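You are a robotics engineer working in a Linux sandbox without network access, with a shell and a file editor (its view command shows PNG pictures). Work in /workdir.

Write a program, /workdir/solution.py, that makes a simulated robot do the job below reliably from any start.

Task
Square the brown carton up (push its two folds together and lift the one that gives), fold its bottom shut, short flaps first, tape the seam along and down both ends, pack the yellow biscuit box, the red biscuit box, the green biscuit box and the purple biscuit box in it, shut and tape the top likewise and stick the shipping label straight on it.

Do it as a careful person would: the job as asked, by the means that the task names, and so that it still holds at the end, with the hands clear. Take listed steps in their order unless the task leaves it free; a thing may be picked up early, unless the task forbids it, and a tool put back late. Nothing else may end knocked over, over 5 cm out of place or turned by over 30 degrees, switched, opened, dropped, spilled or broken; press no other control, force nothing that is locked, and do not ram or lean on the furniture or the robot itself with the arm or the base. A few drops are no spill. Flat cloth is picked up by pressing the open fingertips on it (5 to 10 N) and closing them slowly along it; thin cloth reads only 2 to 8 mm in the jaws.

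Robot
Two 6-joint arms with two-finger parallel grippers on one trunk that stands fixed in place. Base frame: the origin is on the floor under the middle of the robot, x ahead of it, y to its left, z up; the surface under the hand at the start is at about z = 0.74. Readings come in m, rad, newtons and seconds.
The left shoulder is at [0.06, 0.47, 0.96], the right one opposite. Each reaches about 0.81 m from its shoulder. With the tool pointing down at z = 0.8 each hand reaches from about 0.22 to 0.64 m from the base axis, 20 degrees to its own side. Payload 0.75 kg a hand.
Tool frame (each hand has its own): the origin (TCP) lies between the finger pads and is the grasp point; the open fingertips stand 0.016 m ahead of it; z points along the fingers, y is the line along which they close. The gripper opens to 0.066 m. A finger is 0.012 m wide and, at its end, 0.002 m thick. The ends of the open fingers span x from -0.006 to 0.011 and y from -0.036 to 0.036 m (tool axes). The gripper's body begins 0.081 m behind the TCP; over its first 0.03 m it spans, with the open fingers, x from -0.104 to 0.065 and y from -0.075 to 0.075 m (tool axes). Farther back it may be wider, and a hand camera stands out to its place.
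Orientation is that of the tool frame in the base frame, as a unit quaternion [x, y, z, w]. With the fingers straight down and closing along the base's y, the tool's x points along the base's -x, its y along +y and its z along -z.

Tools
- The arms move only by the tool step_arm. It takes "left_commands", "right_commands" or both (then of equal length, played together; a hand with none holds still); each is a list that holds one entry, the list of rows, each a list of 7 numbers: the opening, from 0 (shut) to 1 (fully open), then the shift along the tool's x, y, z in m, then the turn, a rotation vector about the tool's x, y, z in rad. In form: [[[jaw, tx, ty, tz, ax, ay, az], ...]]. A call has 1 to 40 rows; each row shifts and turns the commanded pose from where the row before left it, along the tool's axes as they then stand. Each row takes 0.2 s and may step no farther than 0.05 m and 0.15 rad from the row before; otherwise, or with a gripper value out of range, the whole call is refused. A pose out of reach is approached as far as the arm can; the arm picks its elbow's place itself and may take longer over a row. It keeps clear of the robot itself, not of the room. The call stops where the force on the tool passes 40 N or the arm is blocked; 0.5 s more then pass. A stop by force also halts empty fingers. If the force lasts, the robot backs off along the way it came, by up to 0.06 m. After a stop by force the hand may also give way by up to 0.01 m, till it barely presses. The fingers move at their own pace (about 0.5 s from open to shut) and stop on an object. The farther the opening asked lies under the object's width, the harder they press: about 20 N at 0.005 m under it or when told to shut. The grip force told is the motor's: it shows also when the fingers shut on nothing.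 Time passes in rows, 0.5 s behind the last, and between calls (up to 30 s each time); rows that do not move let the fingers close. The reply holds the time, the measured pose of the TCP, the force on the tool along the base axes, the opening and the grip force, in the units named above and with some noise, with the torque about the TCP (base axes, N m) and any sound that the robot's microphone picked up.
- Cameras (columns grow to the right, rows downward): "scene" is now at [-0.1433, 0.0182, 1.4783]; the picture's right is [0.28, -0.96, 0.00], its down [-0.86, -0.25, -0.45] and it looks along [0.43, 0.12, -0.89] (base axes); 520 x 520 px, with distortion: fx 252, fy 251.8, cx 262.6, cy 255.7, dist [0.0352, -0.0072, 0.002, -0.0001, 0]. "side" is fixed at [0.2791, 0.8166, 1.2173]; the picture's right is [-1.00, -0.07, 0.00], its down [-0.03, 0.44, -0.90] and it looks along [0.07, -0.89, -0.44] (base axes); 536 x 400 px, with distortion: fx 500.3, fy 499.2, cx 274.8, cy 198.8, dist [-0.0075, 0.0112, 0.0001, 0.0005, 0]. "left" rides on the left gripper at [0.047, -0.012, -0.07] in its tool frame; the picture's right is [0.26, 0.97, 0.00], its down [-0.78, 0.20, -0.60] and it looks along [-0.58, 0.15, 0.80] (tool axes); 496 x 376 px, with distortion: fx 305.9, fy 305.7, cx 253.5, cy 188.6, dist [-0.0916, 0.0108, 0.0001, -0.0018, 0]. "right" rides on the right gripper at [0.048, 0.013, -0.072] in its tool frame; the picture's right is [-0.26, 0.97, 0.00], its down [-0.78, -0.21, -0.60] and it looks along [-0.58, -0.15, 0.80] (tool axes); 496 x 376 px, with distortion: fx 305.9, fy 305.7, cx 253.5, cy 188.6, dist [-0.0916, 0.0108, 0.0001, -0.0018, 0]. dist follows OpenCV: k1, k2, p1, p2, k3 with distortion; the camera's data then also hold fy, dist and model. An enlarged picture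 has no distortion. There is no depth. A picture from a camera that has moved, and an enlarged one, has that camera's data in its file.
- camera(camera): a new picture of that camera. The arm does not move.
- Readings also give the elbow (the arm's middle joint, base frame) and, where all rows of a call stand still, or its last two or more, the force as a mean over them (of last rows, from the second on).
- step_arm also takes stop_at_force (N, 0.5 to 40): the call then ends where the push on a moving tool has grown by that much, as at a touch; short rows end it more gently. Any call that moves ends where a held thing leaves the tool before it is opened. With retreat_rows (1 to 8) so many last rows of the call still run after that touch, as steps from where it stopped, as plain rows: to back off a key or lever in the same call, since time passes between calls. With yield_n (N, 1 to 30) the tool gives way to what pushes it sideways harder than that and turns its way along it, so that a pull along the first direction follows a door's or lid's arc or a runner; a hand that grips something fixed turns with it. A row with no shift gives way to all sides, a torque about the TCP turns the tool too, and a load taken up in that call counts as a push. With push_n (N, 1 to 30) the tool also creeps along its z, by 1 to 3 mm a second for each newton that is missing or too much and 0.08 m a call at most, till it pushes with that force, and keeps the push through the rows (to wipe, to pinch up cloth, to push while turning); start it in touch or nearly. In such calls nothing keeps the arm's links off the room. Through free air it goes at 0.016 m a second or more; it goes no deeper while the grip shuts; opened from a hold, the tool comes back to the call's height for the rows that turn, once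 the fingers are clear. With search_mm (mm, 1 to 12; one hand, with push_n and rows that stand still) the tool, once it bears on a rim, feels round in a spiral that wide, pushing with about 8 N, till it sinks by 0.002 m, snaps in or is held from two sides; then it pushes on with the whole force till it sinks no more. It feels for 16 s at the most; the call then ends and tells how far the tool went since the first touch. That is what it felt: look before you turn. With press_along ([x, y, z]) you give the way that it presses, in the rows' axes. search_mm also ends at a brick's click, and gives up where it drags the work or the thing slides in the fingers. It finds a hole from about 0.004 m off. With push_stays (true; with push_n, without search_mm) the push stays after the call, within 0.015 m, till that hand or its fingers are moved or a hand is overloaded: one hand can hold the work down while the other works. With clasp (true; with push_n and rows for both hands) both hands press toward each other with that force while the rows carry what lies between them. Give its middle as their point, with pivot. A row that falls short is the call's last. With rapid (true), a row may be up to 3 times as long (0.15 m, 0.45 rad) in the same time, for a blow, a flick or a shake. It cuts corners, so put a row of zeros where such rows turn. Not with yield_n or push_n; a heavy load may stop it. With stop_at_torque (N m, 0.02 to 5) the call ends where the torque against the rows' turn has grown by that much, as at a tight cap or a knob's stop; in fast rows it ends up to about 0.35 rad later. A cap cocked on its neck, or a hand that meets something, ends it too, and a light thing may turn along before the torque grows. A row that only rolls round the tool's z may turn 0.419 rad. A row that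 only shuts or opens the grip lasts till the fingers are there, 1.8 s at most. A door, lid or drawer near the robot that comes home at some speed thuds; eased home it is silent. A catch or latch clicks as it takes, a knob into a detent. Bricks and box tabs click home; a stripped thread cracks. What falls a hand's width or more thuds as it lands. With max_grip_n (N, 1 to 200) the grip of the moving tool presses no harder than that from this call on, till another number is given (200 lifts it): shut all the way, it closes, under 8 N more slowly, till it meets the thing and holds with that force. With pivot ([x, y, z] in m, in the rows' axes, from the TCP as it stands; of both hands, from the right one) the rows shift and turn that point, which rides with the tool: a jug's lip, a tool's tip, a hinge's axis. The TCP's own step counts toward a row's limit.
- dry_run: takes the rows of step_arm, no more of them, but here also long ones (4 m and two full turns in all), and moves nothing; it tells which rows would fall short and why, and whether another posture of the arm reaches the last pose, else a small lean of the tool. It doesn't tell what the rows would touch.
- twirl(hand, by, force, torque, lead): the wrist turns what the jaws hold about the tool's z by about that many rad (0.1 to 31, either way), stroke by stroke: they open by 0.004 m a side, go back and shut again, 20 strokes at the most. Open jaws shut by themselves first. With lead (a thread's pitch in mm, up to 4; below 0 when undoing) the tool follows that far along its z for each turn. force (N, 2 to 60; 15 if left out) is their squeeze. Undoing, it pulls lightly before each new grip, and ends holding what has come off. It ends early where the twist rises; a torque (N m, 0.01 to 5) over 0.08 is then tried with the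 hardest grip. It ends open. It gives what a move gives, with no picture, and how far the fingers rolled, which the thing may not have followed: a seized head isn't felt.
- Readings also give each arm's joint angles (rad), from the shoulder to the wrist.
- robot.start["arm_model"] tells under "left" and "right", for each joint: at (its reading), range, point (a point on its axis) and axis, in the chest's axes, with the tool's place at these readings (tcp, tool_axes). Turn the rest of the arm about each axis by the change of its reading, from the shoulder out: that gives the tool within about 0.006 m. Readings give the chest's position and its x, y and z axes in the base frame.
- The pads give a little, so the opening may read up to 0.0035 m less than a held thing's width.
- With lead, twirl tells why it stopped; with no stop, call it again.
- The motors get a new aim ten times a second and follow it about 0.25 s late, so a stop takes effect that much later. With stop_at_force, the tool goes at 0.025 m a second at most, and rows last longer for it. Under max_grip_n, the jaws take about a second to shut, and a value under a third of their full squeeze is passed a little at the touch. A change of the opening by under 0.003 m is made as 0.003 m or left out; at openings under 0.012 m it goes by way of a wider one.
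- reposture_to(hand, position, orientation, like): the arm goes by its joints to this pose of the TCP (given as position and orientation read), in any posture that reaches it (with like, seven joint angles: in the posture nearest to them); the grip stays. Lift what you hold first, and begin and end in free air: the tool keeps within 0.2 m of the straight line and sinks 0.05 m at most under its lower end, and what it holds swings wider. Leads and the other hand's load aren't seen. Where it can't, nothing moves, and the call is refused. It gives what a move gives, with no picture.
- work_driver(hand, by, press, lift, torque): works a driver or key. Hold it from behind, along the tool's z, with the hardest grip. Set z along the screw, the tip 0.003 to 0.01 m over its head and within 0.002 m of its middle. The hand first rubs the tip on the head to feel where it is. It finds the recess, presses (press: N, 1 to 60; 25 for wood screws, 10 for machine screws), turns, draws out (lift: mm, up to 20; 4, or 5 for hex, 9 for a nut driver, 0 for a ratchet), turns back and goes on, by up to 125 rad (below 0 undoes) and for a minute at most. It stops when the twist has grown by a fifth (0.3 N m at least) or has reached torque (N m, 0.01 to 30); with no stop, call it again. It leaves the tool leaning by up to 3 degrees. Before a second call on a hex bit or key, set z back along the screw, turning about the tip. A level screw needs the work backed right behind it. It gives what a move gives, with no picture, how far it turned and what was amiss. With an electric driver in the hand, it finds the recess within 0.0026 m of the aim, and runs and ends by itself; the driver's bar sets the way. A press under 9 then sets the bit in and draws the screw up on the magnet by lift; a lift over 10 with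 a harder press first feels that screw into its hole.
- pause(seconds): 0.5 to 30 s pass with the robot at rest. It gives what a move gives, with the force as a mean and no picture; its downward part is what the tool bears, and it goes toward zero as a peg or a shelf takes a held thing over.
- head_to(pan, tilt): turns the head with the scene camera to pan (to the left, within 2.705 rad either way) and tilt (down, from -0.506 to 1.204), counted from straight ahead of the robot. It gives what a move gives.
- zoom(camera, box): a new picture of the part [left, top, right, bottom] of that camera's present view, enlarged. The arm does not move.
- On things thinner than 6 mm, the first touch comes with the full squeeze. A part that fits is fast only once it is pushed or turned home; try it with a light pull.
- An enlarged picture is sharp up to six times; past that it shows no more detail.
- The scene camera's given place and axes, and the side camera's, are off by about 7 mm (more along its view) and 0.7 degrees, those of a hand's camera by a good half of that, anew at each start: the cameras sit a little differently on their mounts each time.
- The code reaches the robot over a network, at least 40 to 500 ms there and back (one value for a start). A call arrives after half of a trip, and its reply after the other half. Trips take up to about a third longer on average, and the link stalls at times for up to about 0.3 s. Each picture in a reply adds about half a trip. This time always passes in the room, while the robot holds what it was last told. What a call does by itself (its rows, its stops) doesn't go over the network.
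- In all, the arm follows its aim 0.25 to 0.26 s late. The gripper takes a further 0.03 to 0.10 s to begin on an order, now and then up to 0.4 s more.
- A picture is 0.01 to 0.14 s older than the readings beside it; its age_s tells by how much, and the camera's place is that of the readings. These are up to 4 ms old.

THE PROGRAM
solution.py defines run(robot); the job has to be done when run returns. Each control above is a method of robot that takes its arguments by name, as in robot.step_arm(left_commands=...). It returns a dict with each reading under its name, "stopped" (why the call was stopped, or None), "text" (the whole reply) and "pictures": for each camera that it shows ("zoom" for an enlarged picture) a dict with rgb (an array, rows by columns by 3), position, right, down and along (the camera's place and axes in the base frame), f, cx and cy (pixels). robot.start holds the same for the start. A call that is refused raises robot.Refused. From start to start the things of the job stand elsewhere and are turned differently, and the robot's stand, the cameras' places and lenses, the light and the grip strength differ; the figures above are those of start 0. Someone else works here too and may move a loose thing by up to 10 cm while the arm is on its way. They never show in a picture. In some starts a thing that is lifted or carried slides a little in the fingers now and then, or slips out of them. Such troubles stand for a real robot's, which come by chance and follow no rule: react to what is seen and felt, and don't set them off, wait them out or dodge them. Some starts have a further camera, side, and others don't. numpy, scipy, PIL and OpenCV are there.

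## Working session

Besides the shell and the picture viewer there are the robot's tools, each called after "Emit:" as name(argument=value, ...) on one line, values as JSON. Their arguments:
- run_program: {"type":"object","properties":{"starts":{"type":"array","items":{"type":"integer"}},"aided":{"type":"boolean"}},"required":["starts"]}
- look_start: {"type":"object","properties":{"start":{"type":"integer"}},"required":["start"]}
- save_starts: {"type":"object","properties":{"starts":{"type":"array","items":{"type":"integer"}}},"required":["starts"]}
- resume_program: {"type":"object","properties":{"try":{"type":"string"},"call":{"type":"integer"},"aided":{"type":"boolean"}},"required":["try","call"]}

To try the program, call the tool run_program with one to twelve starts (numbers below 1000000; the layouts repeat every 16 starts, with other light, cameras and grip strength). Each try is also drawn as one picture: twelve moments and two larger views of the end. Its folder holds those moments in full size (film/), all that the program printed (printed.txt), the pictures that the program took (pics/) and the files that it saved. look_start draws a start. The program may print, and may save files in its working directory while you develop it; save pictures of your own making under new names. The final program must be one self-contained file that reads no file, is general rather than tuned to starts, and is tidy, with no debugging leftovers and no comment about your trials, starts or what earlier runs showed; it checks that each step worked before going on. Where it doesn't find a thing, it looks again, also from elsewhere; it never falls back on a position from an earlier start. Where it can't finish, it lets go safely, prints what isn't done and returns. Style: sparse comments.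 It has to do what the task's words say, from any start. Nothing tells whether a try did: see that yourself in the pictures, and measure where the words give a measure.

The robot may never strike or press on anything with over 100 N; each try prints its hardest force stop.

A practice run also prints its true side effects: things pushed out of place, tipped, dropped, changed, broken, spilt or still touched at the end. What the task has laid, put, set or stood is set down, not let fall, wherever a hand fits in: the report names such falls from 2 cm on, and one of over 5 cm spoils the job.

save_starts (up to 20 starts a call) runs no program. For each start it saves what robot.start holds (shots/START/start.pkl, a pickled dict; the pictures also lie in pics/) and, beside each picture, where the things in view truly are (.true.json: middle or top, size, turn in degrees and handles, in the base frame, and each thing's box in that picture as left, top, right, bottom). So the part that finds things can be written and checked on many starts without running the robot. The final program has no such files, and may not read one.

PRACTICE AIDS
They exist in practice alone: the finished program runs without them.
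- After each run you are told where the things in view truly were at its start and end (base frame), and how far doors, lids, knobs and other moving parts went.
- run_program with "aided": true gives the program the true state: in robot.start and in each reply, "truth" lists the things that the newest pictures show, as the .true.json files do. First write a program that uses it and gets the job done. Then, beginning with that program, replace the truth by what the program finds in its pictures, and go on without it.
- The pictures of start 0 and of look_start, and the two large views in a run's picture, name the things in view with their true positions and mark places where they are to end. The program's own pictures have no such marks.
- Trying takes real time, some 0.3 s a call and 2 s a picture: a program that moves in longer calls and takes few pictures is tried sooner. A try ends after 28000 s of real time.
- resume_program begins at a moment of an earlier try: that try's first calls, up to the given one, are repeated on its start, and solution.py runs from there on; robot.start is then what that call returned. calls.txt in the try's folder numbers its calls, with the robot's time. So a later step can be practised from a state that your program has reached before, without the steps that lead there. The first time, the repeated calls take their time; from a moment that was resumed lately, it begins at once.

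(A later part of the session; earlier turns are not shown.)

View /workdir/tmp/m.png

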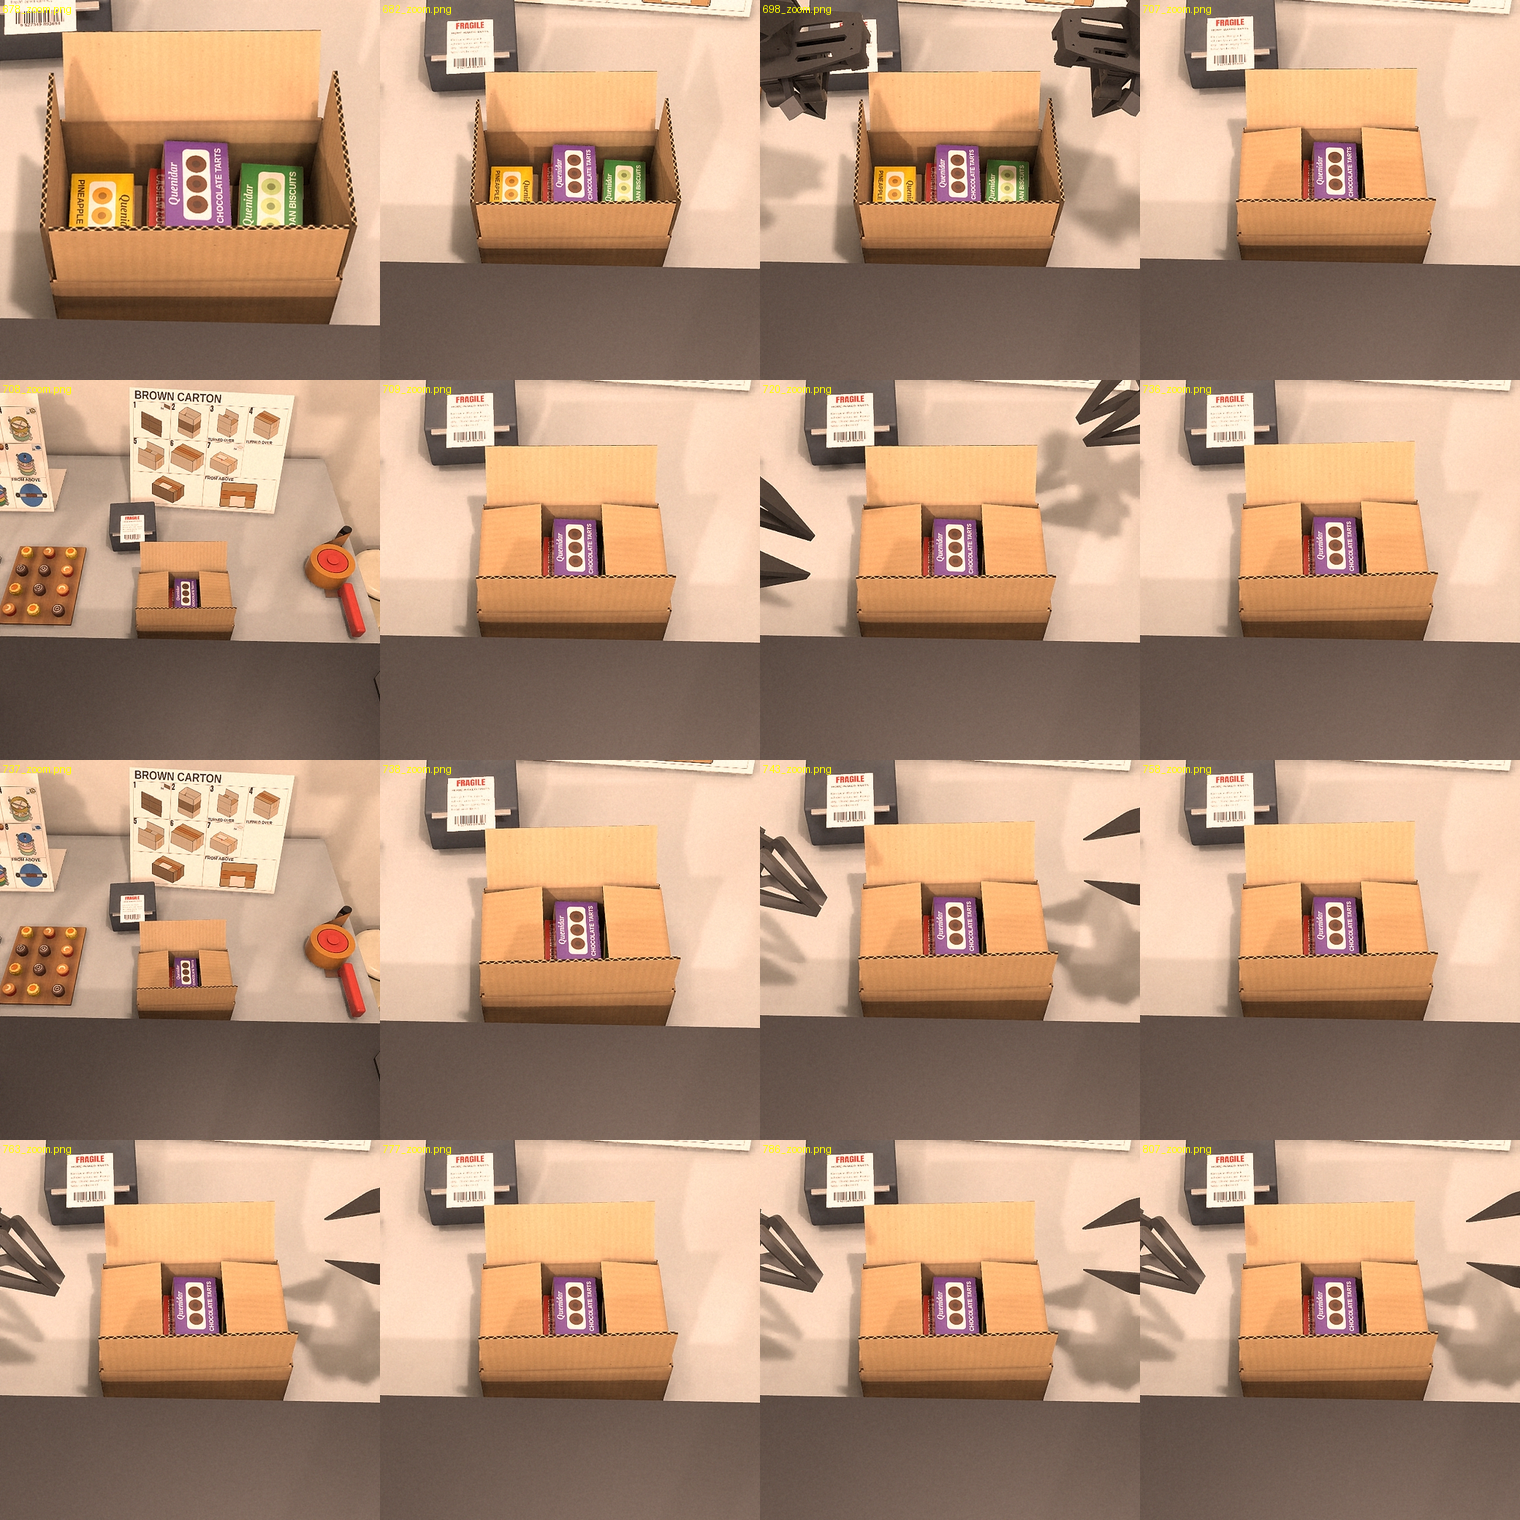

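```bash
cd /workdir; cat src/sight.py
```

```text
LABEL_TOP, GUN_HEIGHT = TABLE + 0.075, TABLE + 0.029
LABEL = (0.09, 0.06, 0.0004)
ROLL = np.array([0.1295, 0.0273, 0])
PINCH = np.array([0.002, 0, 0.011])
GUN_PIECES = ("gun handle", "gun roll", "gun nose")
OPEN, FLARED, AJAR, SHUT = (0, 0, 0, 0), (-40, 0, 0, 0), (42, 85, 42, 85), (90, 90, 90, 90)
PLATE = [Block(frame(None, [-0.0317, 0, 0.828]), [0.4176, 1.206, 0.01], "dark"),
         Block(frame(None, [-0.2064, 0, 0.836]), [0.0848, 0.0848, 0.006], "white", True)]
STANDS = [Block(frame(None, [-0.01, y, 0.88]), [0.2, 0.2, 0.09]) for y in (-0.52, 0.52)]
MAST = Block(frame(None, [-0.2, 0, 1]), [0.04, 0.04, 0.33])
FINGERTIPS = [b for s in (1, -1) for b in (
    Block(frame(None, [0.004, s * 0.0338, TIP - 0.002]), [0.01, 0.0015, 0.004], "dark"),
    part(frame(aim([0.337, -s * 0.087, 1], Y), [-0.001, s * 0.033, TIP]), [0.002, s * 0.0005, -0.016], [0.004, 0.001, 0.028], "dark"),
    part(frame(aim([-0.243, -s * 0.36, 1], Y), [0.009, s * 0.0345, TIP]), [-0.002, -s * 0.0005, -0.016], [0.004, 0.001, 0.028], "dark"))]


def lying_frame(F, angle):
    """The carton's middle when it lies on a long wall whose middle is F."""
    return F @ frame(np.column_stack([Y, Z, X]), [0, -WIDE * cos(angle), 0.003 + WIDE * sin(angle)])


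def lying_parts(x, y, yaw, angle, bottom=OPEN):
    """The lying carton; its bottom, once shut, faces away from the robot."""
    return carton_parts(lying_frame(flat(x, y, TABLE, yaw), angle), angle, OPEN, bottom)


def standing_parts(C, angle=90, flaps=OPEN):
    """The carton under C, the middle of its upper creases; flaps go far, right, near, left."""
    below = OPEN if C[2, 3] > TABLE + WALL + FLAP / 2 else SHUT
    return carton_parts(C @ frame(turn(Z, 90), [0, 0, -WALL / 2]), angle, below, flaps)


def gun_parts(G):
    return [part(G, [0.001, 0, 0], [0.12, 0.022, 0.026], "red"), part(G, ROLL, [0.1075, 0.1075, 0.0487], "tape", True),
            part(G, ROLL, [0.072, 0.072, 0.051], "red", True), part(G, ROLLER, [0.024, 0.024, 0.05], "dark", True),
            part(G, [0.145, -0.012, -0.0275], [0.2, 0.07, 0.003])]


def gun_blocks(G):
    return [part(G, [0.01, 0, 0], [0.14, 0.024, 0.03]), part(G, ROLL, [0.108, 0.108, 0.058], drum=True),
            part(G, [0.19, -0.015, 0], [0.114, 0.062, 0.058])]


def feeder_parts(x, y, yaw):
    L = flat(x, y, LABEL_TOP, yaw)
    return [Block(L, LABEL, "white"), part(L, [0.043, 0, -0.038], [0.108, 0.118, 0.074], "dark"),
            part(L, [-0.016, 0, -0.002], [0.01, 0.1, 0.002])]


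def board_parts(x, y, yaw):
    return [part(flat(x, y, TABLE, yaw) @ frame(turn(Y, 17)), [0.002, 0, 0.154], [0.004, 0.412, 0.308], "white")]


def open_fingers(T):
    return [part(T, [0.003, s * 0.045, -0.025], [0.03, 0.024, 0.08]) for s in (1, -1)]


def table_grey(rgb):
    c = rgb.reshape(-1, 3) + 1.0
    return np.median(c[(np.abs(np.log(c / c[:, 1:2])).max(1) < 0.22) & (c[:, 1] > 70)], 0)


def plane(z):
    return np.stack(np.meshgrid(np.arange(0.1, 0.8, 0.004), np.arange(-0.6, 0.6, 0.004), z, indexing="ij"), -1)[:, :, 0]


class Sight:
    """Finds things by laying models of them on the pictures, and keeps the rig's room up to date."""

    def __init__(self, rig):
        self.rig, self.robot = rig, rig.robot
        self.fix, self.seen, self.last = np.eye(4), {}, {}
        self.rated = {h: inv(rig.told(h)) @ View(self.robot.start["pictures"][h]).T for h in HANDS}
        self.mount, self.grey = dict(self.rated), {h: table_grey(self.robot.start["pictures"][h]["rgb"]) for h in HANDS}

    def zoom(self, P, size):
        """The scene camera's enlarged view of everything within size of P."""
        whole = View(self.whole, self.fix)
        half = min(size * whole.K[0, 0] / at(inv(whole.T), P)[2], len(whole.rgb) / 2)
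        corner = np.clip(whole.project(P) - half, 0, len(whole.rgb) - 2 * half)
        box = [int(v) for v in (*corner, *corner + int(2 * half))]
        return View(self.robot.zoom(camera="scene", box=box)["pictures"]["zoom"], self.fix, self.grey["scene"])

    def overview(self):
        return self.zoom([0.42, -0.03, TABLE], 0.5)

    def screens(self, *but):
        """What may hide a thing: the robot and the other things."""
        arms = [b for h in HANDS for b in carried(self.rig.pose(h), HAND) + [forearm(h, self.rig.joints(h))]]
        return [DECK, PLATE[0], *arms, *(b for name, parts in self.seen.items() if name not in but for b in parts)]

    def align_head(self):
        """Correct the scene camera's place by the robot's own base plate."""
        self.fix = np.eye(4)
        self.robot.head_to(pan=0.0, tilt=1.0)
        self.whole = self.robot.camera(camera="scene")["pictures"]["scene"]
        whole = View(self.whole)
        self.grey["scene"] = table_grey(128 * whole.sample(whole.project(plane(TABLE)[35:125, 75:225])))
        views = [self.zoom(P, 0.22) for P in ([0.1, 0.45, 0.833], [0.1, -0.45, 0.833], [-0.22, 0.13, 0.833], [-0.22, -0.13, 0.833])]
        views += [self.overview(), View(self.whole, grey=self.grey["scene"])]
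        x, share = fit(views, lambda *p: carried(motion(whole.eye, *p), PLATE), [0] * 6, [0.007] * 3 + [0.7] * 3, STANDS + [MAST])
        if share > 0.5:
            self.fix = inv(whole.T) @ inv(motion(whole.eye, *x)) @ whole.T

    def unhidden(self, view, P, *but):
        """Which of the points are in the picture, with no known thing before them."""
        screens, uv = [Block(b.T, 2 * b.half + 0.008, drum=b.drum) for b in self.screens(*but)], view.project(P)
        depth = view.cast(screens, uv.reshape(-1, 2))[1].reshape(P.shape[:-1])
        return view.holds(uv) & (depth > at(inv(view.T), P)[..., 2])

    def spots(self, name, view, colours, z, size, yaws=(0,), count=3):
        """Where a patch of these colours and this size may lie at height z, as x, y and yaw, likeliest first."""
        P = plane(z)
        rgb = view.sample(view.project(P))
        like = cv2.morphologyEx(np.max([likeness(rgb, c) for c in colours], 0), cv2.MORPH_CLOSE, np.ones((3, 3)))
        like = (like - 0.4) * self.unhidden(view, P, name)
        around = np.stack(np.meshgrid(*[np.arange(-55, 56) * 0.004] * 2, indexing="ij"), -1)
        outside = [(np.abs(around @ turn(Z, yaw)[:2, :2]) - np.divide(size, 2)).max(2) for yaw in yaws]
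        score = np.array([cv2.filter2D(like, -1, (d < 0) * 2.0 - (d < 0.016)) for d in outside])
        found = []
        for _ in range(count):
            k, i, j = np.unravel_index(score.argmax(), score.shape)
            found.append((*P[i, j, :2], yaws[k]))
            score[:, np.linalg.norm(P - P[i, j], axis=2) < 0.05] = -np.inf
        return found

    def find(self, name, model, guess, doubt, size, elsewhere, good=0.55, variants=lambda x: [x]):
        """The parameters of a thing's model: near guess, else near the guesses that elsewhere makes of other views."""
        def middle(x):
            return np.mean([b.T[:3, 3] for b in model(*x)], 0)

        def search(view, guesses):
            return max((fit([view], model, x, doubt, screens) for x in guesses), key=lambda r: r[1])

        def examine(view, x):
            """A later variant has to fit clearly better than the first."""
            first, *others = [search(view, [y]) for y in variants(x)]
            return max([first] + [r for r in others if r[1] > first[1] + 0.08], key=lambda r: r[1])

        def sightings():
            if known:
                yield examine(self.zoom(middle(guess), size), guess)
            view = self.overview()
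            x, _ = search(view, elsewhere(view))
            view = self.zoom(middle(x), size)
            yield examine(view, x)
            yield examine(view, search(view, elsewhere(view))[0])
            for view in self.peer(middle(guess) if known else np.array([0.42, 0, TABLE])):
                yield examine(view, search(view, known + elsewhere(view))[0])

        screens, known, best = self.screens(name), [] if guess is None else [guess], (None, 0.0)
        for x, share in sightings():
            self.note(name, x, share)
            best = max(best, (x, share), key=lambda r: r[1])
            if share >= good:
                break
        if best[1] < 0.7 * good:
            raise Failed(f"the {name} was not found")
        self.seen[name], self.last[name] = model(*best[0]), best[0]
        return best[0]

    def glance(self, hand, P, toward=-Z, within=40):
        """A view of P through an idle hand's camera, if it can get there."""
        for q in self.lookouts(hand, P, 1, toward, within):
            self.rig.go(hand, jaw=1.0)
            shot = self.shoot(hand, q)
            self.rig.park(hand)
            yield self.hand_view(hand, shot)

    def peer(self, P):
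        for hand in sorted(HANDS, key=lambda h: np.linalg.norm(P - SHOULDER[h])):
            if self.rig.parked(hand) and not self.rig.load[hand]:
                yield from self.glance(hand, P)

    def match(self, name, parts, doubt):
        """How far a thing lies from these parts, how well they fit it, and whether enough of it is in sight to tell."""
        middle, screens = np.mean([b.T[:3, 3] for b in parts], 0), self.screens(name)
        view = self.zoom(middle, 0.11 if name in BISCUITS else 0.22)
        x, share = fit([view], lambda x, y, yaw: carried(motion(middle, x, y, 0, 0, 0, yaw), parts),
                       [0] * 3, [doubt, doubt, 600 * doubt], screens)
        colours = view.outline(parts, screens)[4]
        self.note("confirm " + name, x, share, (colours[:, 0] != colours[:, 1]).sum())
        return np.hypot(*x[:2]), share, (colours[:, 0] != colours[:, 1]).sum() > 25

    def confirm(self, name, within=0.006):
        """Fail if a thing is plainly no longer where it was seen."""
        off, share, shown = self.match(name, self.seen[name], 0.005)
        if shown and (share < 0.3 or off > within):
            raise Failed(f"the {name} has been moved")

    def has_become(self, parts):
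        """Whether the carton looks more like these parts than as it was last seen."""
        return self.match("carton", parts, 0.015)[1] > max(0.4, self.match("carton", self.seen["carton"], 0.015)[1])

    def between_fingers(self, hand, box):
        """A box as the open hand's own camera sees it from just above."""
        def model(x, y, yaw):
            return carried(motion(box.T[:3, 3], x, y, 0, 0, 0, yaw), [box])

        view = self.hand_view(hand, self.snap(hand))
        x, share = fit([view], model, [0] * 3, [0.005, 0.005, 3], open_fingers(self.rig.pose(hand)))
        self.note("near " + box.colour, x, share)
        if share < 0.3 or np.hypot(*x[:2]) > 0.015:
            raise Failed(f"the {box.colour} box has been moved")
        return model(*x)[0]

    def note(self, *what):
        pass

    def carton(self, model, guess, doubt, z, elsewhere=None, **options):
        def around(_):
            return [[guess[0] + dx, guess[1] + dy, guess[2] + yaw, *guess[3:]]
                    for dx in np.linspace(-0.08, 0.08, 5) for dy in np.linspace(-0.08, 0.08, 5) for yaw in (-12, 0, 12)]

        x = self.find("carton", model, guess, doubt, 0.22, elsewhere or around, **options)
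        T = flat(*x[:2], z, x[2])
        P = at(inv(T), np.vstack([b.points() for b in self.seen["carton"]]))
        self.rig.room["carton"] = part(T, (P.min(0) + P.max(0)) / 2, np.ptp(P, axis=0))
        return T, x[3:]

    def unsquared(self, F, angle=None):
        """The lying carton, flat or opened by any angle."""
        def elsewhere(view):
            places = self.spots("carton", view, ["card"], TABLE + 0.008, (0.227, 0.334), range(-60, 61, 4), 2)
            opened = [] if F is None else [(F[0, 3], F[1, 3] + dy, yaw_of(F), a)
                                           for dy in steps(-0.12, 0.06, 0.03) for a in (20, 40, 60, 80)]
            return [(x - WIDE * sin(yaw), y + WIDE * cos(yaw), yaw, 2) for x, y, yaw in places] + opened

        guess = None if F is None else [*place_of(F), angle or 2]
        F, (angle,) = self.carton(lying_parts, guess, (0.01, 0.01, 3, 8 if angle else 3), TABLE, elsewhere)
        return F, max(2.0, angle - 2) if angle < 10 else angle

    def lying(self, F, angle, bottom=OPEN, doubt=10):
        """The lying carton: the middle of its lower wall, and the angle of its end walls."""
        F, (angle,) = self.carton(lambda *p: lying_parts(*p, bottom), [*place_of(F), angle], (0.012, 0.012, 4, doubt), TABLE)
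        return F, angle

    def standing(self, C, *flaps):
        """The standing carton: the middle of its upper creases, and how far its upper flaps are folded, given guesses of that."""
        C, x = self.carton(lambda x, y, yaw, angle, *flaps: standing_parts(flat(x, y, C[2, 3], yaw), angle, flaps),
                           [*place_of(C), 90, *flaps[0]], [0.012, 0.012, 4, 2] + [1 if flaps[-1] is SHUT else 8] * 4, C[2, 3],
                           variants=lambda x: [x] + [[*x[:4], *other] for other in flaps[1:]])
        return C, x[1:]

    def biscuit(self, name, floor=TABLE):
        """A biscuit box as a block, whichever face it rests on."""
        def model(x, y, yaw, face):
            size = BOX[[[0, 1, 2], [0, 2, 1], [1, 2, 0]][round(face)]]
            return [Block(flat(x, y, floor + size[2] / 2, yaw), size, name)]

        def elsewhere(view):
            places = self.spots(name, view, [name], floor + 0.02, (0.085, 0.055), range(0, 180, 15))
            return [(x, y, yaw + more, face) for x, y, yaw in places for more in (0, -30, 30, 90) for face in range(3)]

        def faces(x):
            return [(*x[:2], x[2] + more, face) for face in range(3) for more in (0, 90)]

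        self.find(name, model, self.last.get(name), (0.008, 0.008, 12, 0.001), 0.11, elsewhere, variants=faces)
        self.rig.room[name] = self.seen[name][0]
        return self.seen[name][0]

    def gun(self):
        def lying(x, y, yaw):
            return flat(x, y, GUN_HEIGHT, yaw) @ frame(None, -ROLL)

        def elsewhere(view):
            places = self.spots("gun", view, ["tape", "red"], GUN_HEIGHT + 0.01, (0.1, 0.1), count=2)
            return [(x, y, yaw) for x, y, _ in places for yaw in range(-60, 61, 20)]

        G = lying(*self.find("gun", lambda *p: gun_parts(lying(*p)), self.last.get("gun"), (0.01, 0.01, 8), 0.2, elsewhere))
        self.rig.room.update(zip(GUN_PIECES, gun_blocks(G)))
        return G

    def held_gun(self, grip, swings=(0,)):
        """The tool's pose in the frame of the gun that it holds, starting from the last such pose."""
        tool = self.rig.pose("right")

        def gun(swing, pry, twist, x, y, z):
            return tool @ motion(PINCH, 0, 0, 0, 0, swing, 0) @ motion(PINCH, 0, 0, 0, pry, 0, twist) @ inv(grip) @ frame(None, [x, y, z])

        view = self.zoom(at(tool @ inv(grip), [0.11, 0, 0]), 0.2)
        screens = [b for b in self.screens("gun") if not np.allclose(b.T, tool @ HAND[0].T)]
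        x, share = max((fit([view], lambda *p: gun_parts(gun(*p)), [swing] + [0] * 5, [8, 3, 3, 0.005, 0.0015, 0.0015], screens)
                        for swing in swings), key=lambda r: r[1])
        self.note("held", x, share)
        return inv(gun(*x)) @ tool if share > 0.3 else grip

    def untaped(self, C):
        """Which of the seam and its two ends show bare card; tape is much less blue."""
        def bare(view, line):
            across = np.outer([-0.014, -0.007, 0.007, 0.014, -0.05, -0.04, 0.04, 0.05], X)
            rgb = view.sample(view.project(at(C, np.array(line)[:, None] + across)))
            blue = rgb[..., 2] / (rgb[..., 0] + 0.01)
            lane = np.median(blue[:, :4], 1) / np.percentile(blue[:, 4:], 30)
            self.note("tape", view, at(C, line), lane)
            return ((lane > 0.88) & (lane < 1.25)).any()

        gaps = ["seam"] * int(bare(self.zoom(C[:3, 3], 0.14), [[0, y, 0.003] for y in steps(-0.09, 0.09, 0.01)]))
        for hand, s in SIGNS:
            wall = [[0, s * (LONG + 0.003), z] for z in steps(-0.03, -0.01, 0.005)]
            gaps += [f"{hand} end" for view in self.glance(hand, at(C, wall[0]), unit(-s * C[:3, 1] - 0.6 * Z), 22) if bare(view, wall)]
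        return gaps

    def contents(self, C):
        """The boxes whose colour shows through the carton's opening."""
        view = self.zoom(C[:3, 3], 0.14)
        rgb = view.sample(view.project(at(C, [[[x, y, 0] for x in steps(-0.06, 0.06, 0.004)] for y in steps(-0.095, 0.095, 0.004)])))
        self.note("contents", [round(likeness(rgb, name).sum()) for name in BISCUITS])
        return {name for name in BISCUITS if likeness(rgb, name).sum() > 35}

    def label(self):
        def elsewhere(view):
            return self.spots("feeder", view, ["white"], LABEL_TOP, LABEL[:2], range(-45, 46, 5), 4)

        self.find("feeder", feeder_parts, self.last.get("feeder"), (0.006, 0.006, 5), 0.12, elsewhere)
        label = self.seen["feeder"][0]
        self.rig.room["label"] = part(label.T, -0.012 * Z, [*LABEL[:2], 0.024])
        self.rig.room["feeder"] = part(label.T, [0.038, 0, -0.038], [0.118, 0.118, 0.074])
        return label.T

    def whiteness(self, T, length, width):
        """How much of a patch about T is white."""
        view = self.zoom(T[:3, 3], 0.14)
        P = [[[x, y, 0] for x in steps(-length / 2, length / 2, 0.004)] for y in steps(-width / 2, width / 2, 0.004)]
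        return likeness(view.sample(view.project(at(T, P))), "white").mean()

    def on_feeder(self):
        return self.whiteness(self.seen["feeder"][0].T @ flat(0.02, 0, 0, 0), 0.04, 0.05) > 0.3

    def loose_label(self, L, shift, yaw, tilt=0.01):
        """The label near L, given the doubts about its place, turn and tilt."""
        def moved(x, y, yaw, roll, slope):
            return motion(at(L, -0.033 * X), x, y, 0, 0, 0, yaw) @ L @ motion(-0.033 * X, 0, 0, 0, roll, slope, 0)

        doubt, guess = (shift, shift, yaw, tilt, tilt), [0] * 5
        return moved(*self.find("label", lambda *p: [Block(moved(*p), LABEL, "white")], guess, doubt, 0.11, lambda _: [guess], 0.35))

    def surroundings(self):
        """Enter the instruction board and the things of other jobs in the room."""
        def elsewhere(_):
            return [(x, y, 0) for x in (0.61, 0.67) for y in np.linspace(-0.25, 0.15, 5)]

        self.find("board", board_parts, None, (0.02, 0.03, 3), 0.3, elsewhere, 0.3)
        self.rig.room["board"] = part(self.seen["board"][0].T, [0.01, 0, 0], [0.024, 0.42, 0.31])
        view, P = self.overview(), plane(TABLE)
        coloured = (np.ptp(view.sample(view.project(P)), axis=2) > 0.2) & self.unhidden(view, P)
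        other = cv2.erode(coloured.astype(np.uint8), np.ones((3, 3))) > 0
        edge = P[other & (P[..., 1] > 0.1) & (P[..., 0] < 0.55), 1].min(initial=0.6) - 0.006
        self.rig.room["low things"] = Block(flat(0.38, edge + 0.3, TABLE + 0.015, 0), [0.4, 0.6, 0.03])
        self.rig.room["tall things"] = Block(flat(0.5, edge + 0.5, TABLE + 0.07, 0), [0.6, 0.6, 0.14])

    def shoot(self, hand, q):
        self.rig.travel(hand, q)
        self.rig.go(hand, self.rig.goal(hand), rest=2)
        return self.snap(hand)

    def snap(self, hand):
        return self.rig.joints(hand), self.robot.camera(camera=hand)["pictures"][hand]

    def hand_view(self, hand, shot, faults=None):
        q, pic = shot
        fix = inv(pose_for(hand, q, FAULTLESS) @ self.rated[hand]) @ pose_for(hand, q, faults) @ self.mount[hand]
        return View(pic, fix, self.grey[hand])

    def lookouts(self, hand, target, count=12, toward=-Z, within=66):
        """Varied postures in free air from which the hand's camera sees target, looking roughly in one direction."""
        rng, ray, found = np.random.default_rng(1), self.rated[hand][:3, :3] @ unit([0, -0.25, 1]), []
        for R in Rot.random(20000, rng).as_matrix():
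            if R @ ray @ toward > cos(within) and (R[2, 0] < -0.5 or (count - len(found)) % 2):
                T = frame(R, target - R @ (rng.uniform(0.24, 0.36) * ray + self.rated[hand][:3, 3]))
                P = hand_points(T, 1)
                found += [q for q in postures(hand, T) if slack(q) > 0.2 and abs(q[4]) > 0.3 and abs(q[3]) < 1.9
                          and P[:, 2].min() > LABEL_TOP + 0.03
                          and gap(np.vstack([P, forearm(hand, q).points()]), self.rig.room.values()) > 0.04][:1]
                if len(found) == count:
                    break
        while found:
            yield found.pop(int(np.argmin([np.abs(q - self.rig.arms[hand].q).max() for q in found])))

    def align_hand(self, hand, shots, things, middle):
        """Work out the arm's true geometry from its camera's pictures of its fingertips and of known things."""
        self.grey[hand] = table_grey(np.array([pic["rgb"][::4, ::4] for _, pic in shots]))
        fingers = View(dict(shots[0][1], rgb=np.median([pic["rgb"] for _, pic in shots], 0)), grey=self.grey[hand])
        tool = fingers.T @ inv(self.rated[hand])
        shift, _ = max((fit([fingers], lambda *p: carried(tool @ frame(None, p), FINGERTIPS), depth * self.rated[hand][:3, 2], [0.004] * 3)
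                        for depth in (-0.016, -0.008, 0, 0.008, 0.016)), key=lambda r: r[1])
        doubt = np.r_[[0.003] * 3, [0.45] * 3, np.radians([1, 1, 1, 2, 2, 2]), [0.002] * 3, [0.3] * 3]

        def geometry(p):
            p = p * doubt
            return (motion(SHOULDER[hand], *p[:6]), p[6:12], frame(None, p[12:15])), motion(TIP * Z, *-shift, *p[15:]) @ self.rated[hand]

        def misfit(p):
            faults, mount = geometry(p)
            errors = [tool @ pose_for(hand, q, faults) @ mount @ inv(camera) for q, tool, camera in sightings]
            return np.r_[np.ravel([((at(E, middle) - middle) / 0.0012, rotvec(E[:3, :3]) / 0.005) for E in errors]), p]

        p = np.zeros(len(doubt))
        for spread in (1.3, 0.7, 0.3):
            faults, self.mount[hand] = geometry(p)
            sightings = []
            for q, pic in shots:
                view = self.hand_view(hand, (q, pic), faults)
                T = view.T @ inv(self.mount[hand])
                screens = [DECK] + open_fingers(T)
                x, share = fit([view], lambda *m: carried(inv(motion(T[:3, 3], *m)), things),
                               [0] * 6, spread * np.repeat([0.008, 2.5], 3), screens)
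                if share > 0.45:
                    sightings.append((q, T @ inv(pose_for(hand, q, faults)), motion(T[:3, 3], *x) @ view.T))
            result = least_squares(misfit, p, loss="soft_l1", f_scale=2)
            p = result.x
            self.note(hand, len(sightings), np.std(result.fun[:-len(p)]), 1000 * shift, p)
        FAULTS[hand], self.mount[hand] = geometry(p)
        if len(sightings) < 5:
            raise Failed(f"the {hand} camera does not show the things")


class Foresight(Sight):
    """Sees what is expected."""

    def __init__(self, rig, sight):
        self.rig, self.seen, self.last = rig, dict(sight.seen), copy.deepcopy(sight.last)

    def find(self, name, model, guess, *how, **options):
        self.seen[name] = model(*guess)
        return np.array(guess)

    def held_gun(self, grip, swings=(0,)):
        return gun_grip(SWING)

    def between_fingers(self, hand, box):
        return box

    def whiteness(self, T, length, width):
        return 0.0

    def has_become(self, parts):
        return False

    def untaped(self, C):
        return []

    def confirm(self, name, within=0):
        pass
```

```bash
cd /workdir; cat src/eye.py; cat tmp/pic.py
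```

```text
# Hue with its half width, and least and most saturation, in light that makes the table grey.
COLOURS = {"card": (31, 10, 0.27, 0.57), "tape": (30, 10, 0.57, 1.1), "red": (2, 14, 0.35, 1.1),
           "yellow": (50, 11, 0.47, 1.1), "green": (122, 35, 0.17, 1.1), "purple": (280, 40, 0.17, 1.1)}


def likeness(rgb, colour):
    """From 0 to 1, how much of this colour each pixel is."""
    def ramp(value, width):
        return np.clip(0.5 + value / width, 0, 1)

    h, s, v = np.moveaxis(cv2.cvtColor(np.ascontiguousarray(rgb, np.float32), cv2.COLOR_RGB2HSV), -1, 0)
    if colour == "dark":
        return ramp(0.72 - v, 0.4) * ramp(0.14 - s * v, 0.06)
    if colour == "white":
        return ramp(v - 1.12, 0.25) * ramp(0.24 - s, 0.1)
    hue, width, least, most = COLOURS[colour]
    return ramp(width - np.abs(wrap(h - hue)), 5) * ramp(s - least, 0.1) * ramp(most - s, 0.06) * ramp(v - 0.25, 0.1)


class View:
    """A picture with its camera."""

    def __init__(self, pic, fix=np.eye(4), grey=128.0):
        self.rgb = (pic["rgb"] / grey).astype(np.float32)
        self.K = np.array([[pic["f"], 0, pic["cx"]], [0, pic.get("fy", pic["f"]), pic["cy"]], [0, 0, 1.0]])
        self.dist = np.array(pic.get("dist", np.zeros(5)), float)
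        R = Rot.from_matrix(np.column_stack([pic["right"], pic["down"], pic["along"]])).as_matrix()
        self.T = frame(R, pic["position"]) @ fix
        self.eye = self.T[:3, 3]

    def project(self, P):
        c = at(inv(self.T), P)
        x, y = np.moveaxis(c[..., :2] / np.maximum(c[..., 2:], 1e-3), -1, 0)
        k1, k2, p1, p2 = self.dist[:4]
        r2 = np.minimum(x * x + y * y, 4)
        k = 1 + k1 * r2 + k2 * r2 * r2
        u = x * k + 2 * p1 * x * y + p2 * (r2 + 2 * x * x)
        v = y * k + p1 * (r2 + 2 * y * y) + 2 * p2 * x * y
        return np.stack([self.K[0, 0] * u + self.K[0, 2], self.K[1, 1] * v + self.K[1, 2]], -1)

    def rays(self, uv):
        n = cv2.undistortPoints(np.asarray(uv, float).reshape(-1, 1, 2), self.K, self.dist).reshape(-1, 2)
        return np.column_stack([n, np.ones(len(n))]) @ self.T[:3, :3].T

    def holds(self, uv):
        return ((uv > 4) & (uv < np.array(self.rgb.shape[1::-1]) - 5)).all(-1)

    def sample(self, uv):
        return cv2.remap(self.rgb, uv.astype(np.float32), None, cv2.INTER_LINEAR, borderMode=cv2.BORDER_REPLICATE)

    def cast(self, blocks, uv):
        """For each pixel the first block met (-1 for none), its depth and its normal."""
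        rays = self.rays(uv)
        depth, normal = map(np.array, zip(*(b.hit(self.eye, rays) for b in blocks)))
        first = depth.argmin(0), np.arange(len(rays))
        return np.where(np.isfinite(depth[first]), first[0], -1), np.minimum(depth[first], 9), normal[first]

    def outline(self, parts, screens):
        """The visible edge points of a model: whose they are, where, their normals and the colours beside them."""
        def depth(P):
            return at(inv(self.T), P)[..., 2]

        step = 7 * max(0.05, np.median([depth(b.T[:3, 3]) for b in parts])) / self.K[0, 0]
        found = [(n, *b.edges(self.eye, step)) for n, b in enumerate(parts) if b.colour]
        owner, place = np.concatenate([np.full(len(p), n) for n, p, _ in found]), np.vstack([p for _, p, _ in found])
        P = edge_points(parts, owner, place)
        uv = self.project(P)
        along = self.project(P + 1e-4 * np.vstack([d @ parts[n].T[:3, :3].T for n, _, d in found])) - uv
        normal = along[:, ::-1] * [1, -1] / (np.linalg.norm(along, axis=1, keepdims=True) + 1e-12)
        blocks = parts + list(screens)
        (a, da, na), (b, db, nb) = (self.cast(blocks, uv + s * normal) for s in (-0.3, 0.3))
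        colours = np.array([b.colour or "hidden" for b in parts] + ["hidden"] * len(screens) + [""])[np.column_stack([a, b])]
        behind = np.column_stack([da, db]) > depth(P)[:, None] + 0.01
        colours[behind & (colours == "hidden")] = ""
        shown = (np.minimum(da, db) > depth(P) - 0.004) & ((a == owner) | (b == owner)) & (colours != "hidden").all(1)
        shown &= (colours[:, 0] != colours[:, 1]) | (np.abs((na * nb).sum(1)) < 0.9) | behind.any(1)
        shown &= self.holds(uv)
        return owner[shown], place[shown], uv[shown], normal[shown], colours[shown]

    def steps(self, uv, normal, colours, reach):
        """Along each normal, the four likeliest steps between the colours: their offsets and strengths."""
        t = np.arange(-reach - 4, reach + 5)
        line = uv[:, None] + t[:, None] * normal[:, None]
        rgb = np.mean([self.sample(line + s * normal[:, None, ::-1] * [1, -1]) for s in (-2, -1, 0, 1, 2)], 0)
        rise = np.linalg.norm(rgb[:, 2:] - rgb[:, :-2], axis=2)
        before, here, after = rise[:, 2:-4], rise[:, 3:-3], rise[:, 4:-2]
        gate = np.zeros_like(here)
        for colour in set(colours.ravel()) - {""}:
            like = likeness(rgb, colour)
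            a, b = like[:, 1:-7], like[:, 7:-1]
            first, second = (colours == colour).T[..., None]
            gate = np.maximum(gate, np.where(first & second, 0.6 * np.minimum(a, b), (first * 1.0 - second) * (a - b)))
        strength = gate * here ** 2 / (here ** 2 + 0.06 ** 2) * ((here >= before) & (here > after))
        offset = t[4:-4] + np.clip(0.5 * (before - after) / (before + after - 2 * here - 1e-9), -0.5, 0.5)
        best = np.argsort(-strength, axis=1)[:, :4]
        return np.take_along_axis(offset, best, 1), np.take_along_axis(strength, best, 1)


def edge_points(parts, owner, place):
    T, half = np.array([b.T for b in parts])[owner], np.array([b.half for b in parts])[owner]
    return np.einsum("nij,nj->ni", T[:, :3, :3], place * half) + T[:, :3, 3]


def fit(views, model, guess, doubt, screens=()):
    """The parameters that lay model(*parameters) on the pictures, and the share of its outline that was found."""
    guess, doubt = np.array(guess, float), np.array(doubt, float)
    x, rng = np.zeros(len(guess)), np.random.default_rng(0)
    for spread, starts in ((1.0, 120), (0.35, 30), (0.1, 1), (0.05, 1)):
        parts, *nudged = [model(*(guess + doubt * (x + d))) for d in np.vstack([0 * x, 0.01 * np.eye(len(x))])]
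        rows = []
        for view in views:
            owner, place, uv, normal, colours = view.outline(parts, screens)
            if len(uv):
                J = np.column_stack([((view.project(edge_points(p, owner, place)) - uv) * normal).sum(1) / 0.01 for p in nudged])
                reach = int(np.clip(2.5 * spread * np.linalg.norm(J, axis=1).max(), 6, 90))
                rows.append((J, *view.steps(uv, normal, colours, reach), colours[:, 0] != colours[:, 1]))
        if sum(len(r[0]) for r in rows) < 8:
            return guess, 0.0
        J, offset, strength, outer = map(np.concatenate, zip(*rows))
        D = spread * rng.normal(size=(starts, len(x))) * (np.arange(starts) > 0)[:, None]
        for width in np.geomspace(max(2.0, 0.3 * spread * np.median(np.linalg.norm(J, axis=1))), 1.2, 7):
            miss = offset - (D @ J.T)[..., None]
            near = strength * np.exp(-0.5 * (miss / width) ** 2)
            share = near / (near.sum(2, keepdims=True) + 0.3) / (2 * width) ** 2
            A = (J.T * share.sum(2)[:, None]) @ J + np.eye(len(x))
            D += np.linalg.solve(A, ((share * miss).sum(2) @ J - D - x)[..., None])[..., 0]
        found = (strength * np.exp(-0.5 * ((offset - (D @ J.T)[..., None]) / 1.8) ** 2)).max(2)
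        best = np.argmax(found.sum(1) - 0.5 * ((D + x) ** 2).sum(1))
        x += D[best]
    return guess + doubt * x, float(found[best][outer].sum() / max(outer.sum(), 30))


def part(T, middle, size, colour=None, drum=False):
    return Block(T @ frame(None, middle), size, colour, drum)


def motion(pivot, *step):
    """A shift, and a turn about pivot by a rotation vector in degrees."""
    R = rotation(np.radians(step[3:]))
    return frame(R, pivot - R @ pivot + step[:3])


def carried(T, parts):
    return [Block(T @ b.T, 2 * b.half, b.colour, b.drum) for b in parts]


def carton_parts(K, angle, bottom, top):
    """The carton about its middle K (x to the left wall, y to the back one, z to the top); flaps go front, right, back, left."""
    across = WIDE * np.array([-cos(angle), sin(angle), 0])
    corners = [LONG * X - across, -LONG * X - across, -LONG * X + across, LONG * X + across]
    parts = []
    for n, (a, b) in enumerate(zip(corners, corners[1:] + corners[:1])):
        along, length, hinge = unit(b - a), np.linalg.norm(b - a), WALL / 2 - 0.0035 * (n % 2)
        W = K @ frame(np.column_stack([along, np.cross(Z, along), Z]), (a + b) / 2)
        parts.append(part(W, [0, 0.0015, 0], [length, 0.003, WALL], "card"))
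        for s, folds in ((-1, bottom), (1, top)):
            H = W @ frame(turn(X, s * folds[n]), [0, 0, s * hinge])
            parts.append(part(H, [0, 0.0015, s * FLAP / 2], [length - 0.004, 0.003, FLAP], "card"))
    return parts
exec(open('tmp/t.py').read())
import json
from PIL import Image
def pic(path):
    d=json.load(open(path+'.json')); d['rgb']=np.array(Image.open(path+'.png').convert('RGB')); return d
```

```bash
cd /workdir; cat tmp/t.py | head -40; cat src/dev.py | sed -n 1,156p
```

```text
__name__='x'; exec(open('tmp/off.py').read())
def ev(j,f,*c):
    t=j.trial(-0.6); t.rig.rate=lambda v,w,r=t.rig: (v<r.rating) and (setattr(r,'rating',v),setattr(r,'what',w))
    try: f(t,*c)
    except Failed as e: return -9,short_(str(e).split('[')[0])+''.join(str(e).partition('[')[1:]),t
    return t.rig.rating,short_(t.rig.what),t
def tab(j,f,rows,cols):
    print(' '*12,*['%-16s'%fmt(c) for c in cols])
    for r in rows: print('%-12s'%fmt(r),*['%5.2f %-10s'%(lambda e:(e[0],e[1][:10]))(ev(j,f,r,c)) for c in cols])
def top(j,f,choices,n=4):
    res=sorted(((*ev(j,f,*c),c) for c in choices),key=lambda r:-r[0])
    for r in res[:n]: print('  %.2f'%r[0],r[1],fmt(r[3]),*r[2].rig.in_the_way)
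def resume(path):
    calls,n,job,faults=pickle.load(open('/workdir/runs/'+path,'rb')); FAULTS.update(faults); job.plans={}; job.creased=False; job.top=None; job.rig.awake=1e99; return job
def grip_at(psi): return frame(aim([cos(psi), 0, sin(psi)], Y), [GRIP, 0, 0]) @ frame(None, [-0.004, 0, -0.012])


import json, pickle, os, sys, types, traceback, time
np.set_printoptions(precision=4, suppress=True, linewidth=220)
_LOG = open("log.txt", "w")
TRUTH, CALLS, OPT = {}, [0], {"watch": False}
def log(*a):
    print(*a, file=_LOG, flush=True)
def fmt(c):
    if isinstance(c, np.ndarray) and c.shape == (4, 4): return '(%.3f %.3f %.0f)' % tuple(place_of(c))
    if isinstance(c, (tuple, list, np.ndarray)): return '[' + ' '.join(map(fmt, c)) + ']'
    return '%.3g' % c if isinstance(c, (float, np.floating)) else str(c)
def mm(v): return '[' + ' '.join('%.0f' % (1000 * x) for x in v) + ']'
class Counter:
    def __init__(self, robot):
        self._r, self.start, self.Refused = robot, robot.start, robot.Refused
    def __getattr__(self, k):
        f = getattr(self._r, k)
        def call(**kw):
            CALLS[0] += 1
            r = f(**kw)
            if k in ("zoom", "camera") and "truth" in r:
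                TRUTH.clear(); TRUTH.update({t["name"].replace("brown carton ", "").replace(" biscuit box", ""): t for t in r["truth"]})
            hs = " ".join(l for l in r["text"].split("\n") if l.startswith("heard"))
            if r.get("stopped"): log(f"!! {CALLS[0]} {k}", r["stopped"][:100], hs)
            elif hs: log(f"   {CALLS[0]}", hs[:100])
            if k == "step_arm":
                extra = [l for l in r["text"].split("\n") if l.strip() and not l.startswith(("time_s", "left_", "right_", "chest", "head", "left joints", "right joints", "truth", "heard", "stop"))]
                if extra: log(f"?? {CALLS[0]}", str(extra)[:250])
            return r
        return call
def true_box():
    t = TRUTH
    th = [t[k]["now"] if k != "back wall" else 180 - t[k]["now"] for k in ("right wall", "left wall", "back wall") if k in t]
    th = th[0] if th else 90.0
    c, s = cos(th), sin(th)
    o = np.array([-0.067 * c, 0.067 * s, 0])
    loc = {"left wall": (0.1 - 0.134 * c, 0.134 * s, 0), "right wall": (-0.1, 0, 0), "back wall": (-0.1 - 0.134 * c, 0.134 * s, 0)}
    for e, sg in (("bottom", -1), ("top", 1)):
        loc.update({f"front {e} flap": (0, -0.0015, sg * 0.0455), f"back {e} flap": (-0.134 * c, 0.134 * s + 0.0015, sg * 0.0455),
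                    f"left {e} flap": (0.1015 - 0.067 * c, 0.067 * s, sg * 0.042), f"right {e} flap": (-0.1015 - 0.067 * c, 0.067 * s, sg * 0.042)})
    A, B = [], []
    for k, p in loc.items():
        if k in t: A.append(np.array(p) - o); B.append(t[k]["pivot"])
        if k in t and k.endswith("wall"): A.append(np.array(p) - o - 0.06 * Z); B.append(t[k]["pivot"] + 0.06 * np.array(t[k]["axis"]))
    if "brown carton" in t: A.append(np.array([0, -0.0015, 0]) - o); B.append(t["brown carton"]["centre"])
    A, B = np.array(A), np.array(B); assert len(A) >= 3
    R = Rot.align_vectors(B - B.mean(0), A - A.mean(0))[0].as_matrix()
    return frame(R, B.mean(0) - R @ A.mean(0)), th
def true_carton():
    try: K, th = true_box()
    except Exception: return "?"
    p = at(K, [0.067 * cos(th), -0.067 * sin(th), 0]) if abs(K[2, 2]) < 0.5 else K[:3, 3]
    fl = " ".join(f"{k[0]}{k.split()[1][0]}{v['now']:.0f}" for k, v in sorted(TRUTH.items(), key=lambda kv: kv[0].split()[1:] + [kv[0]]) if k.endswith("flap") and abs(v["now"]) > 3)
    fl = fl.replace("bb90 ", "").replace("fb90 ", "").replace("lb90 ", "").replace("rb90", "")
    tilt = min(np.degrees(np.arccos(min(1, abs(K[2, k])))) for k in (1, 2))
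    return f"{p[0]:.3f} {p[1]:.3f} {wrap(yaw_of(K) - 90, 180):.0f} th{th:.0f}" + (f" tilt{tilt:.0f} z{K[2, 3]:.3f}" if tilt > 2 else "") + " " + fl
def true_gun(rig):
    g = TRUTH["red tape gun"]; h = np.array(g["handles"][0]); d = np.array(g["centre"]) - h
    return frame(Rot.align_vectors([unit(d), rig.pose("right")[:3, 1]], [unit([0.093, 0.017, 0]), Y], weights=[100, 1])[0].as_matrix(), h)
_fit, LAST = fit, []
def fit(views, model, guess, doubt, screens=()):
    x, share = _fit(views, model, guess, doubt, screens); LAST.append((views[0], model(*x), screens, share)); del LAST[:-40]
    return x, share
def overlay(name, v, parts, screens):
    im = np.clip(v.rgb * 130, 0, 255).astype(np.uint8).copy()
    for u, w in v.outline(parts, screens)[2]: cv2.circle(im, (int(round(u)), int(round(w))), 1, (0, 255, 255), -1)
    cv2.imwrite(f"v{CALLS[0]:04d}_{name.replace(' ', '_')}.jpg", im[..., ::-1])
def sight_note(self, name, *w):
    if name in HANDS: return (w[0] < 7 or w[1] > 0.9) and log("  align", name, *map(fmt, w[:3]))
    if name == "contents": return log(f"  {CALLS[0]} contents", w[0])
    if name == "tape":
        im = np.clip(w[0].rgb * 150, 0, 255).astype(np.uint8).copy()
        for u, v in w[0].project(w[1]): cv2.circle(im, (int(round(u)), int(round(v))), 1, (0, 255, 255), -1)
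        cv2.imwrite(f"v{CALLS[0]:04d}_tape.jpg", im[..., ::-1])
        return log(f"  {CALLS[0]} tape", *(["%.2f" % v for v in w[2]] if w[2].max() > 0.75 else ["ok %.2f" % w[2].max()]))
    x, share, t = w[0], w[1], ""
    for v, parts, screens, s in LAST[::-1]:
        if s == share: overlay(name, v, parts, screens); break
    if name.startswith("confirm"):
        if (share > 0.45 and np.hypot(*x[:2]) < 0.0055) or w[2] <= 25: return
    elif name == "carton": t = true_carton()
    elif name in TRUTH:
        b = TRUTH[name]; e = x[:2] - b["centre"][:2]; a = wrap(x[2] - b["yaw"], 180); t = f"err {mm(e)} {a:.0f}"
        if np.linalg.norm(e) < 0.003 and abs(a) < 4 and share > 0.6: return
    elif name == "gun" and "red tape gun" in TRUTH:
        g = TRUTH["red tape gun"]; t = f"err {mm(x[:2] - at(flat(*g['handles'][0], g['yaw']), ROLL)[:2])} {x[2] - g['yaw']:.0f}"
    elif name in ("feeder", "label") and "shipping label" in TRUTH:
        b = TRUTH["shipping label"]; t = f"true {b['centre']} {b['yaw']} {b['tilt']}"
    elif name == "held":
        if "red tape gun" not in TRUTH: return
        G = true_gun(self.rig); E = LAST[-1][1][3].T[:3, 3]; H = inv(self.rig.pose("right")) @ G
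        return log(f"  {CALLS[0]} held {share:.2f} err", mm(E - at(G, ROLLER)), "psi", round(np.degrees(np.arctan2(H[0, 0], H[2, 0]))))
    log(f"  {CALLS[0]} see {name}", fmt(x), f"{share:.2f}", *w[2:], t)
Sight.note = sight_note
def job_note(self, tag, *w):
    rig = self.rig
    if isinstance(rig, Rehearsal): return
    if tag == "step":
        log(f"## step {w[0]} {list(WORK)[w[0]]} try {w[1]} call {CALLS[0]} t={rig.reply['time_s']:.0f} real={time.time() - T0:.0f}")
        if not w[1]: checkpoint(self, w[0])
        if w[0] >= OPT.get("stop", 99) or w[1] >= OPT.get("tries", 9): raise SystemError("stop")
    elif tag == "trouble":
        log("!! TROUBLE", CALLS[0], str(w[0])[:110], [f.name for f in traceback.extract_tb(w[0].__traceback__)[1:] if f.name not in ("play", "move", "go", "both", "perform")])
        peek(self, "trouble")
    elif w or tag.startswith("rated"):
        if not tag.endswith("1.00") or "rehearse" in tag: log("  " + tag, *map(fmt, w))
    else:
        out = [f"  {CALLS[0]} {tag}: lag"] + [mm(rig.lag(h)) for h in HANDS] + ["o", *[round(1000 * rig.opening(h), 1) for h in HANDS]]
        if OPT["watch"]:
            peek(self, tag); out += [true_carton()]
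            if "red tape gun" in TRUTH and TRUTH["red tape gun"]["centre"][2] > 0.78:
                D = inv(self.C) @ true_gun(rig); out += ["roller", mm(at(D, ROLLER)), "lean", round(np.degrees(np.arctan2(-D[1, 0], -D[2, 0])))]
            log(*out)
Moves.note = job_note
def peek(job, tag, size=0.26):
    if "scene" not in job.sight.grey: return
    v = job.sight.zoom(np.array([0.36, -0.04, 0.86]), size)
    cv2.imwrite(f"v{CALLS[0]:04d}_{''.join(c for c in tag if c.isalpha())[:10]}.jpg", np.clip(v.rgb * 130, 0, 255).astype(np.uint8)[..., ::-1])
def as_module():
    m = types.ModuleType(Rig.__module__); m.__dict__.update(globals()); sys.modules[Rig.__module__] = m
def checkpoint(job, n):
    robot = job.rig.robot; job.rig.robot = job.sight.robot = None
    pickle.dump((CALLS[0], n, job, dict(FAULTS)), open(f"cp{n}.pkl", "wb")); job.rig.robot = job.sight.robot = robot
T0 = time.time()
def run(robot):
    import warnings; warnings.simplefilter('ignore')
    as_module(); OPT.update(OPTIONS); robot = Counter(robot)
    try:
        if OPT.get("cp"):
            CALLS[0], n, job, faults = pickle.load(open("/workdir/runs/" + OPT["cp"], "rb")); FAULTS.update(faults); job.rig.robot = job.sight.robot = robot; job.rig.sounds = ""; job.packed = set(job.packed); job.plans = getattr(job, "plans", {}); job.creased = False; job.label_yaw = None; job.top = getattr(job, "top", None); job.rig.awake = time.monotonic()
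            if OPT.get("call"): CALLS[0] = OPT["call"]; job.rig.reply = robot.start; job.rig.rebase(*HANDS)
        else:
            rig = Rig(robot); job, n = Job(rig, Sight(rig)), 0
        OPT.get("main", carry_out)(job, n)
        peek(job, "end", 0.15); log("## end", CALLS[0], true_carton(), f"real={time.time() - T0:.0f}")
    except Exception as e:
        log("!! CRASH", repr(e), [(f.name, f.lineno) for f in traceback.extract_tb(e.__traceback__)[1:]])

_square = Moves.square
def square(self, *a):
    if type(self.rig) is not Rig or not OPT.get("trace"): return _square(self, *a)
    rig = self.rig; self.args = a; checkpoint(self, f"s{CALLS[0]}"); log("square", fmt(a), "cp", CALLS[0])
    def step(**k):
        Rig.step(rig, **k); r = rig.reply
        P = [at(inv(a[0]) @ rig.pose(h), [0, side, TIP]) for h, side in zip(HANDS, (-0.0015, -0.033))]
        if P[0][2] < 0.012 and P[1][2] < OPT.get("upto", 0.05):
            log(f"  {CALLS[0]} L {1000*(P[0][1]-LONG):.1f} z{1000*P[0][2]:.1f}", mm(rig.lag("left")), np.round(r["left_ft_force"]).astype(int),
                f"R {1000*(P[1][1]+LONG+2*WIDE):.1f} z{1000*P[1][2]:.1f}", mm(rig.lag("right")), np.round(r["right_ft_force"]).astype(int))
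    rig.step = step
    try: return _square(self, *a)
    finally: del rig.step
Moves.square = square
def square_test(job, n):
    try: job.square(*job.args)
    except Failed as e: log("FAILED", str(e)[:80])
```

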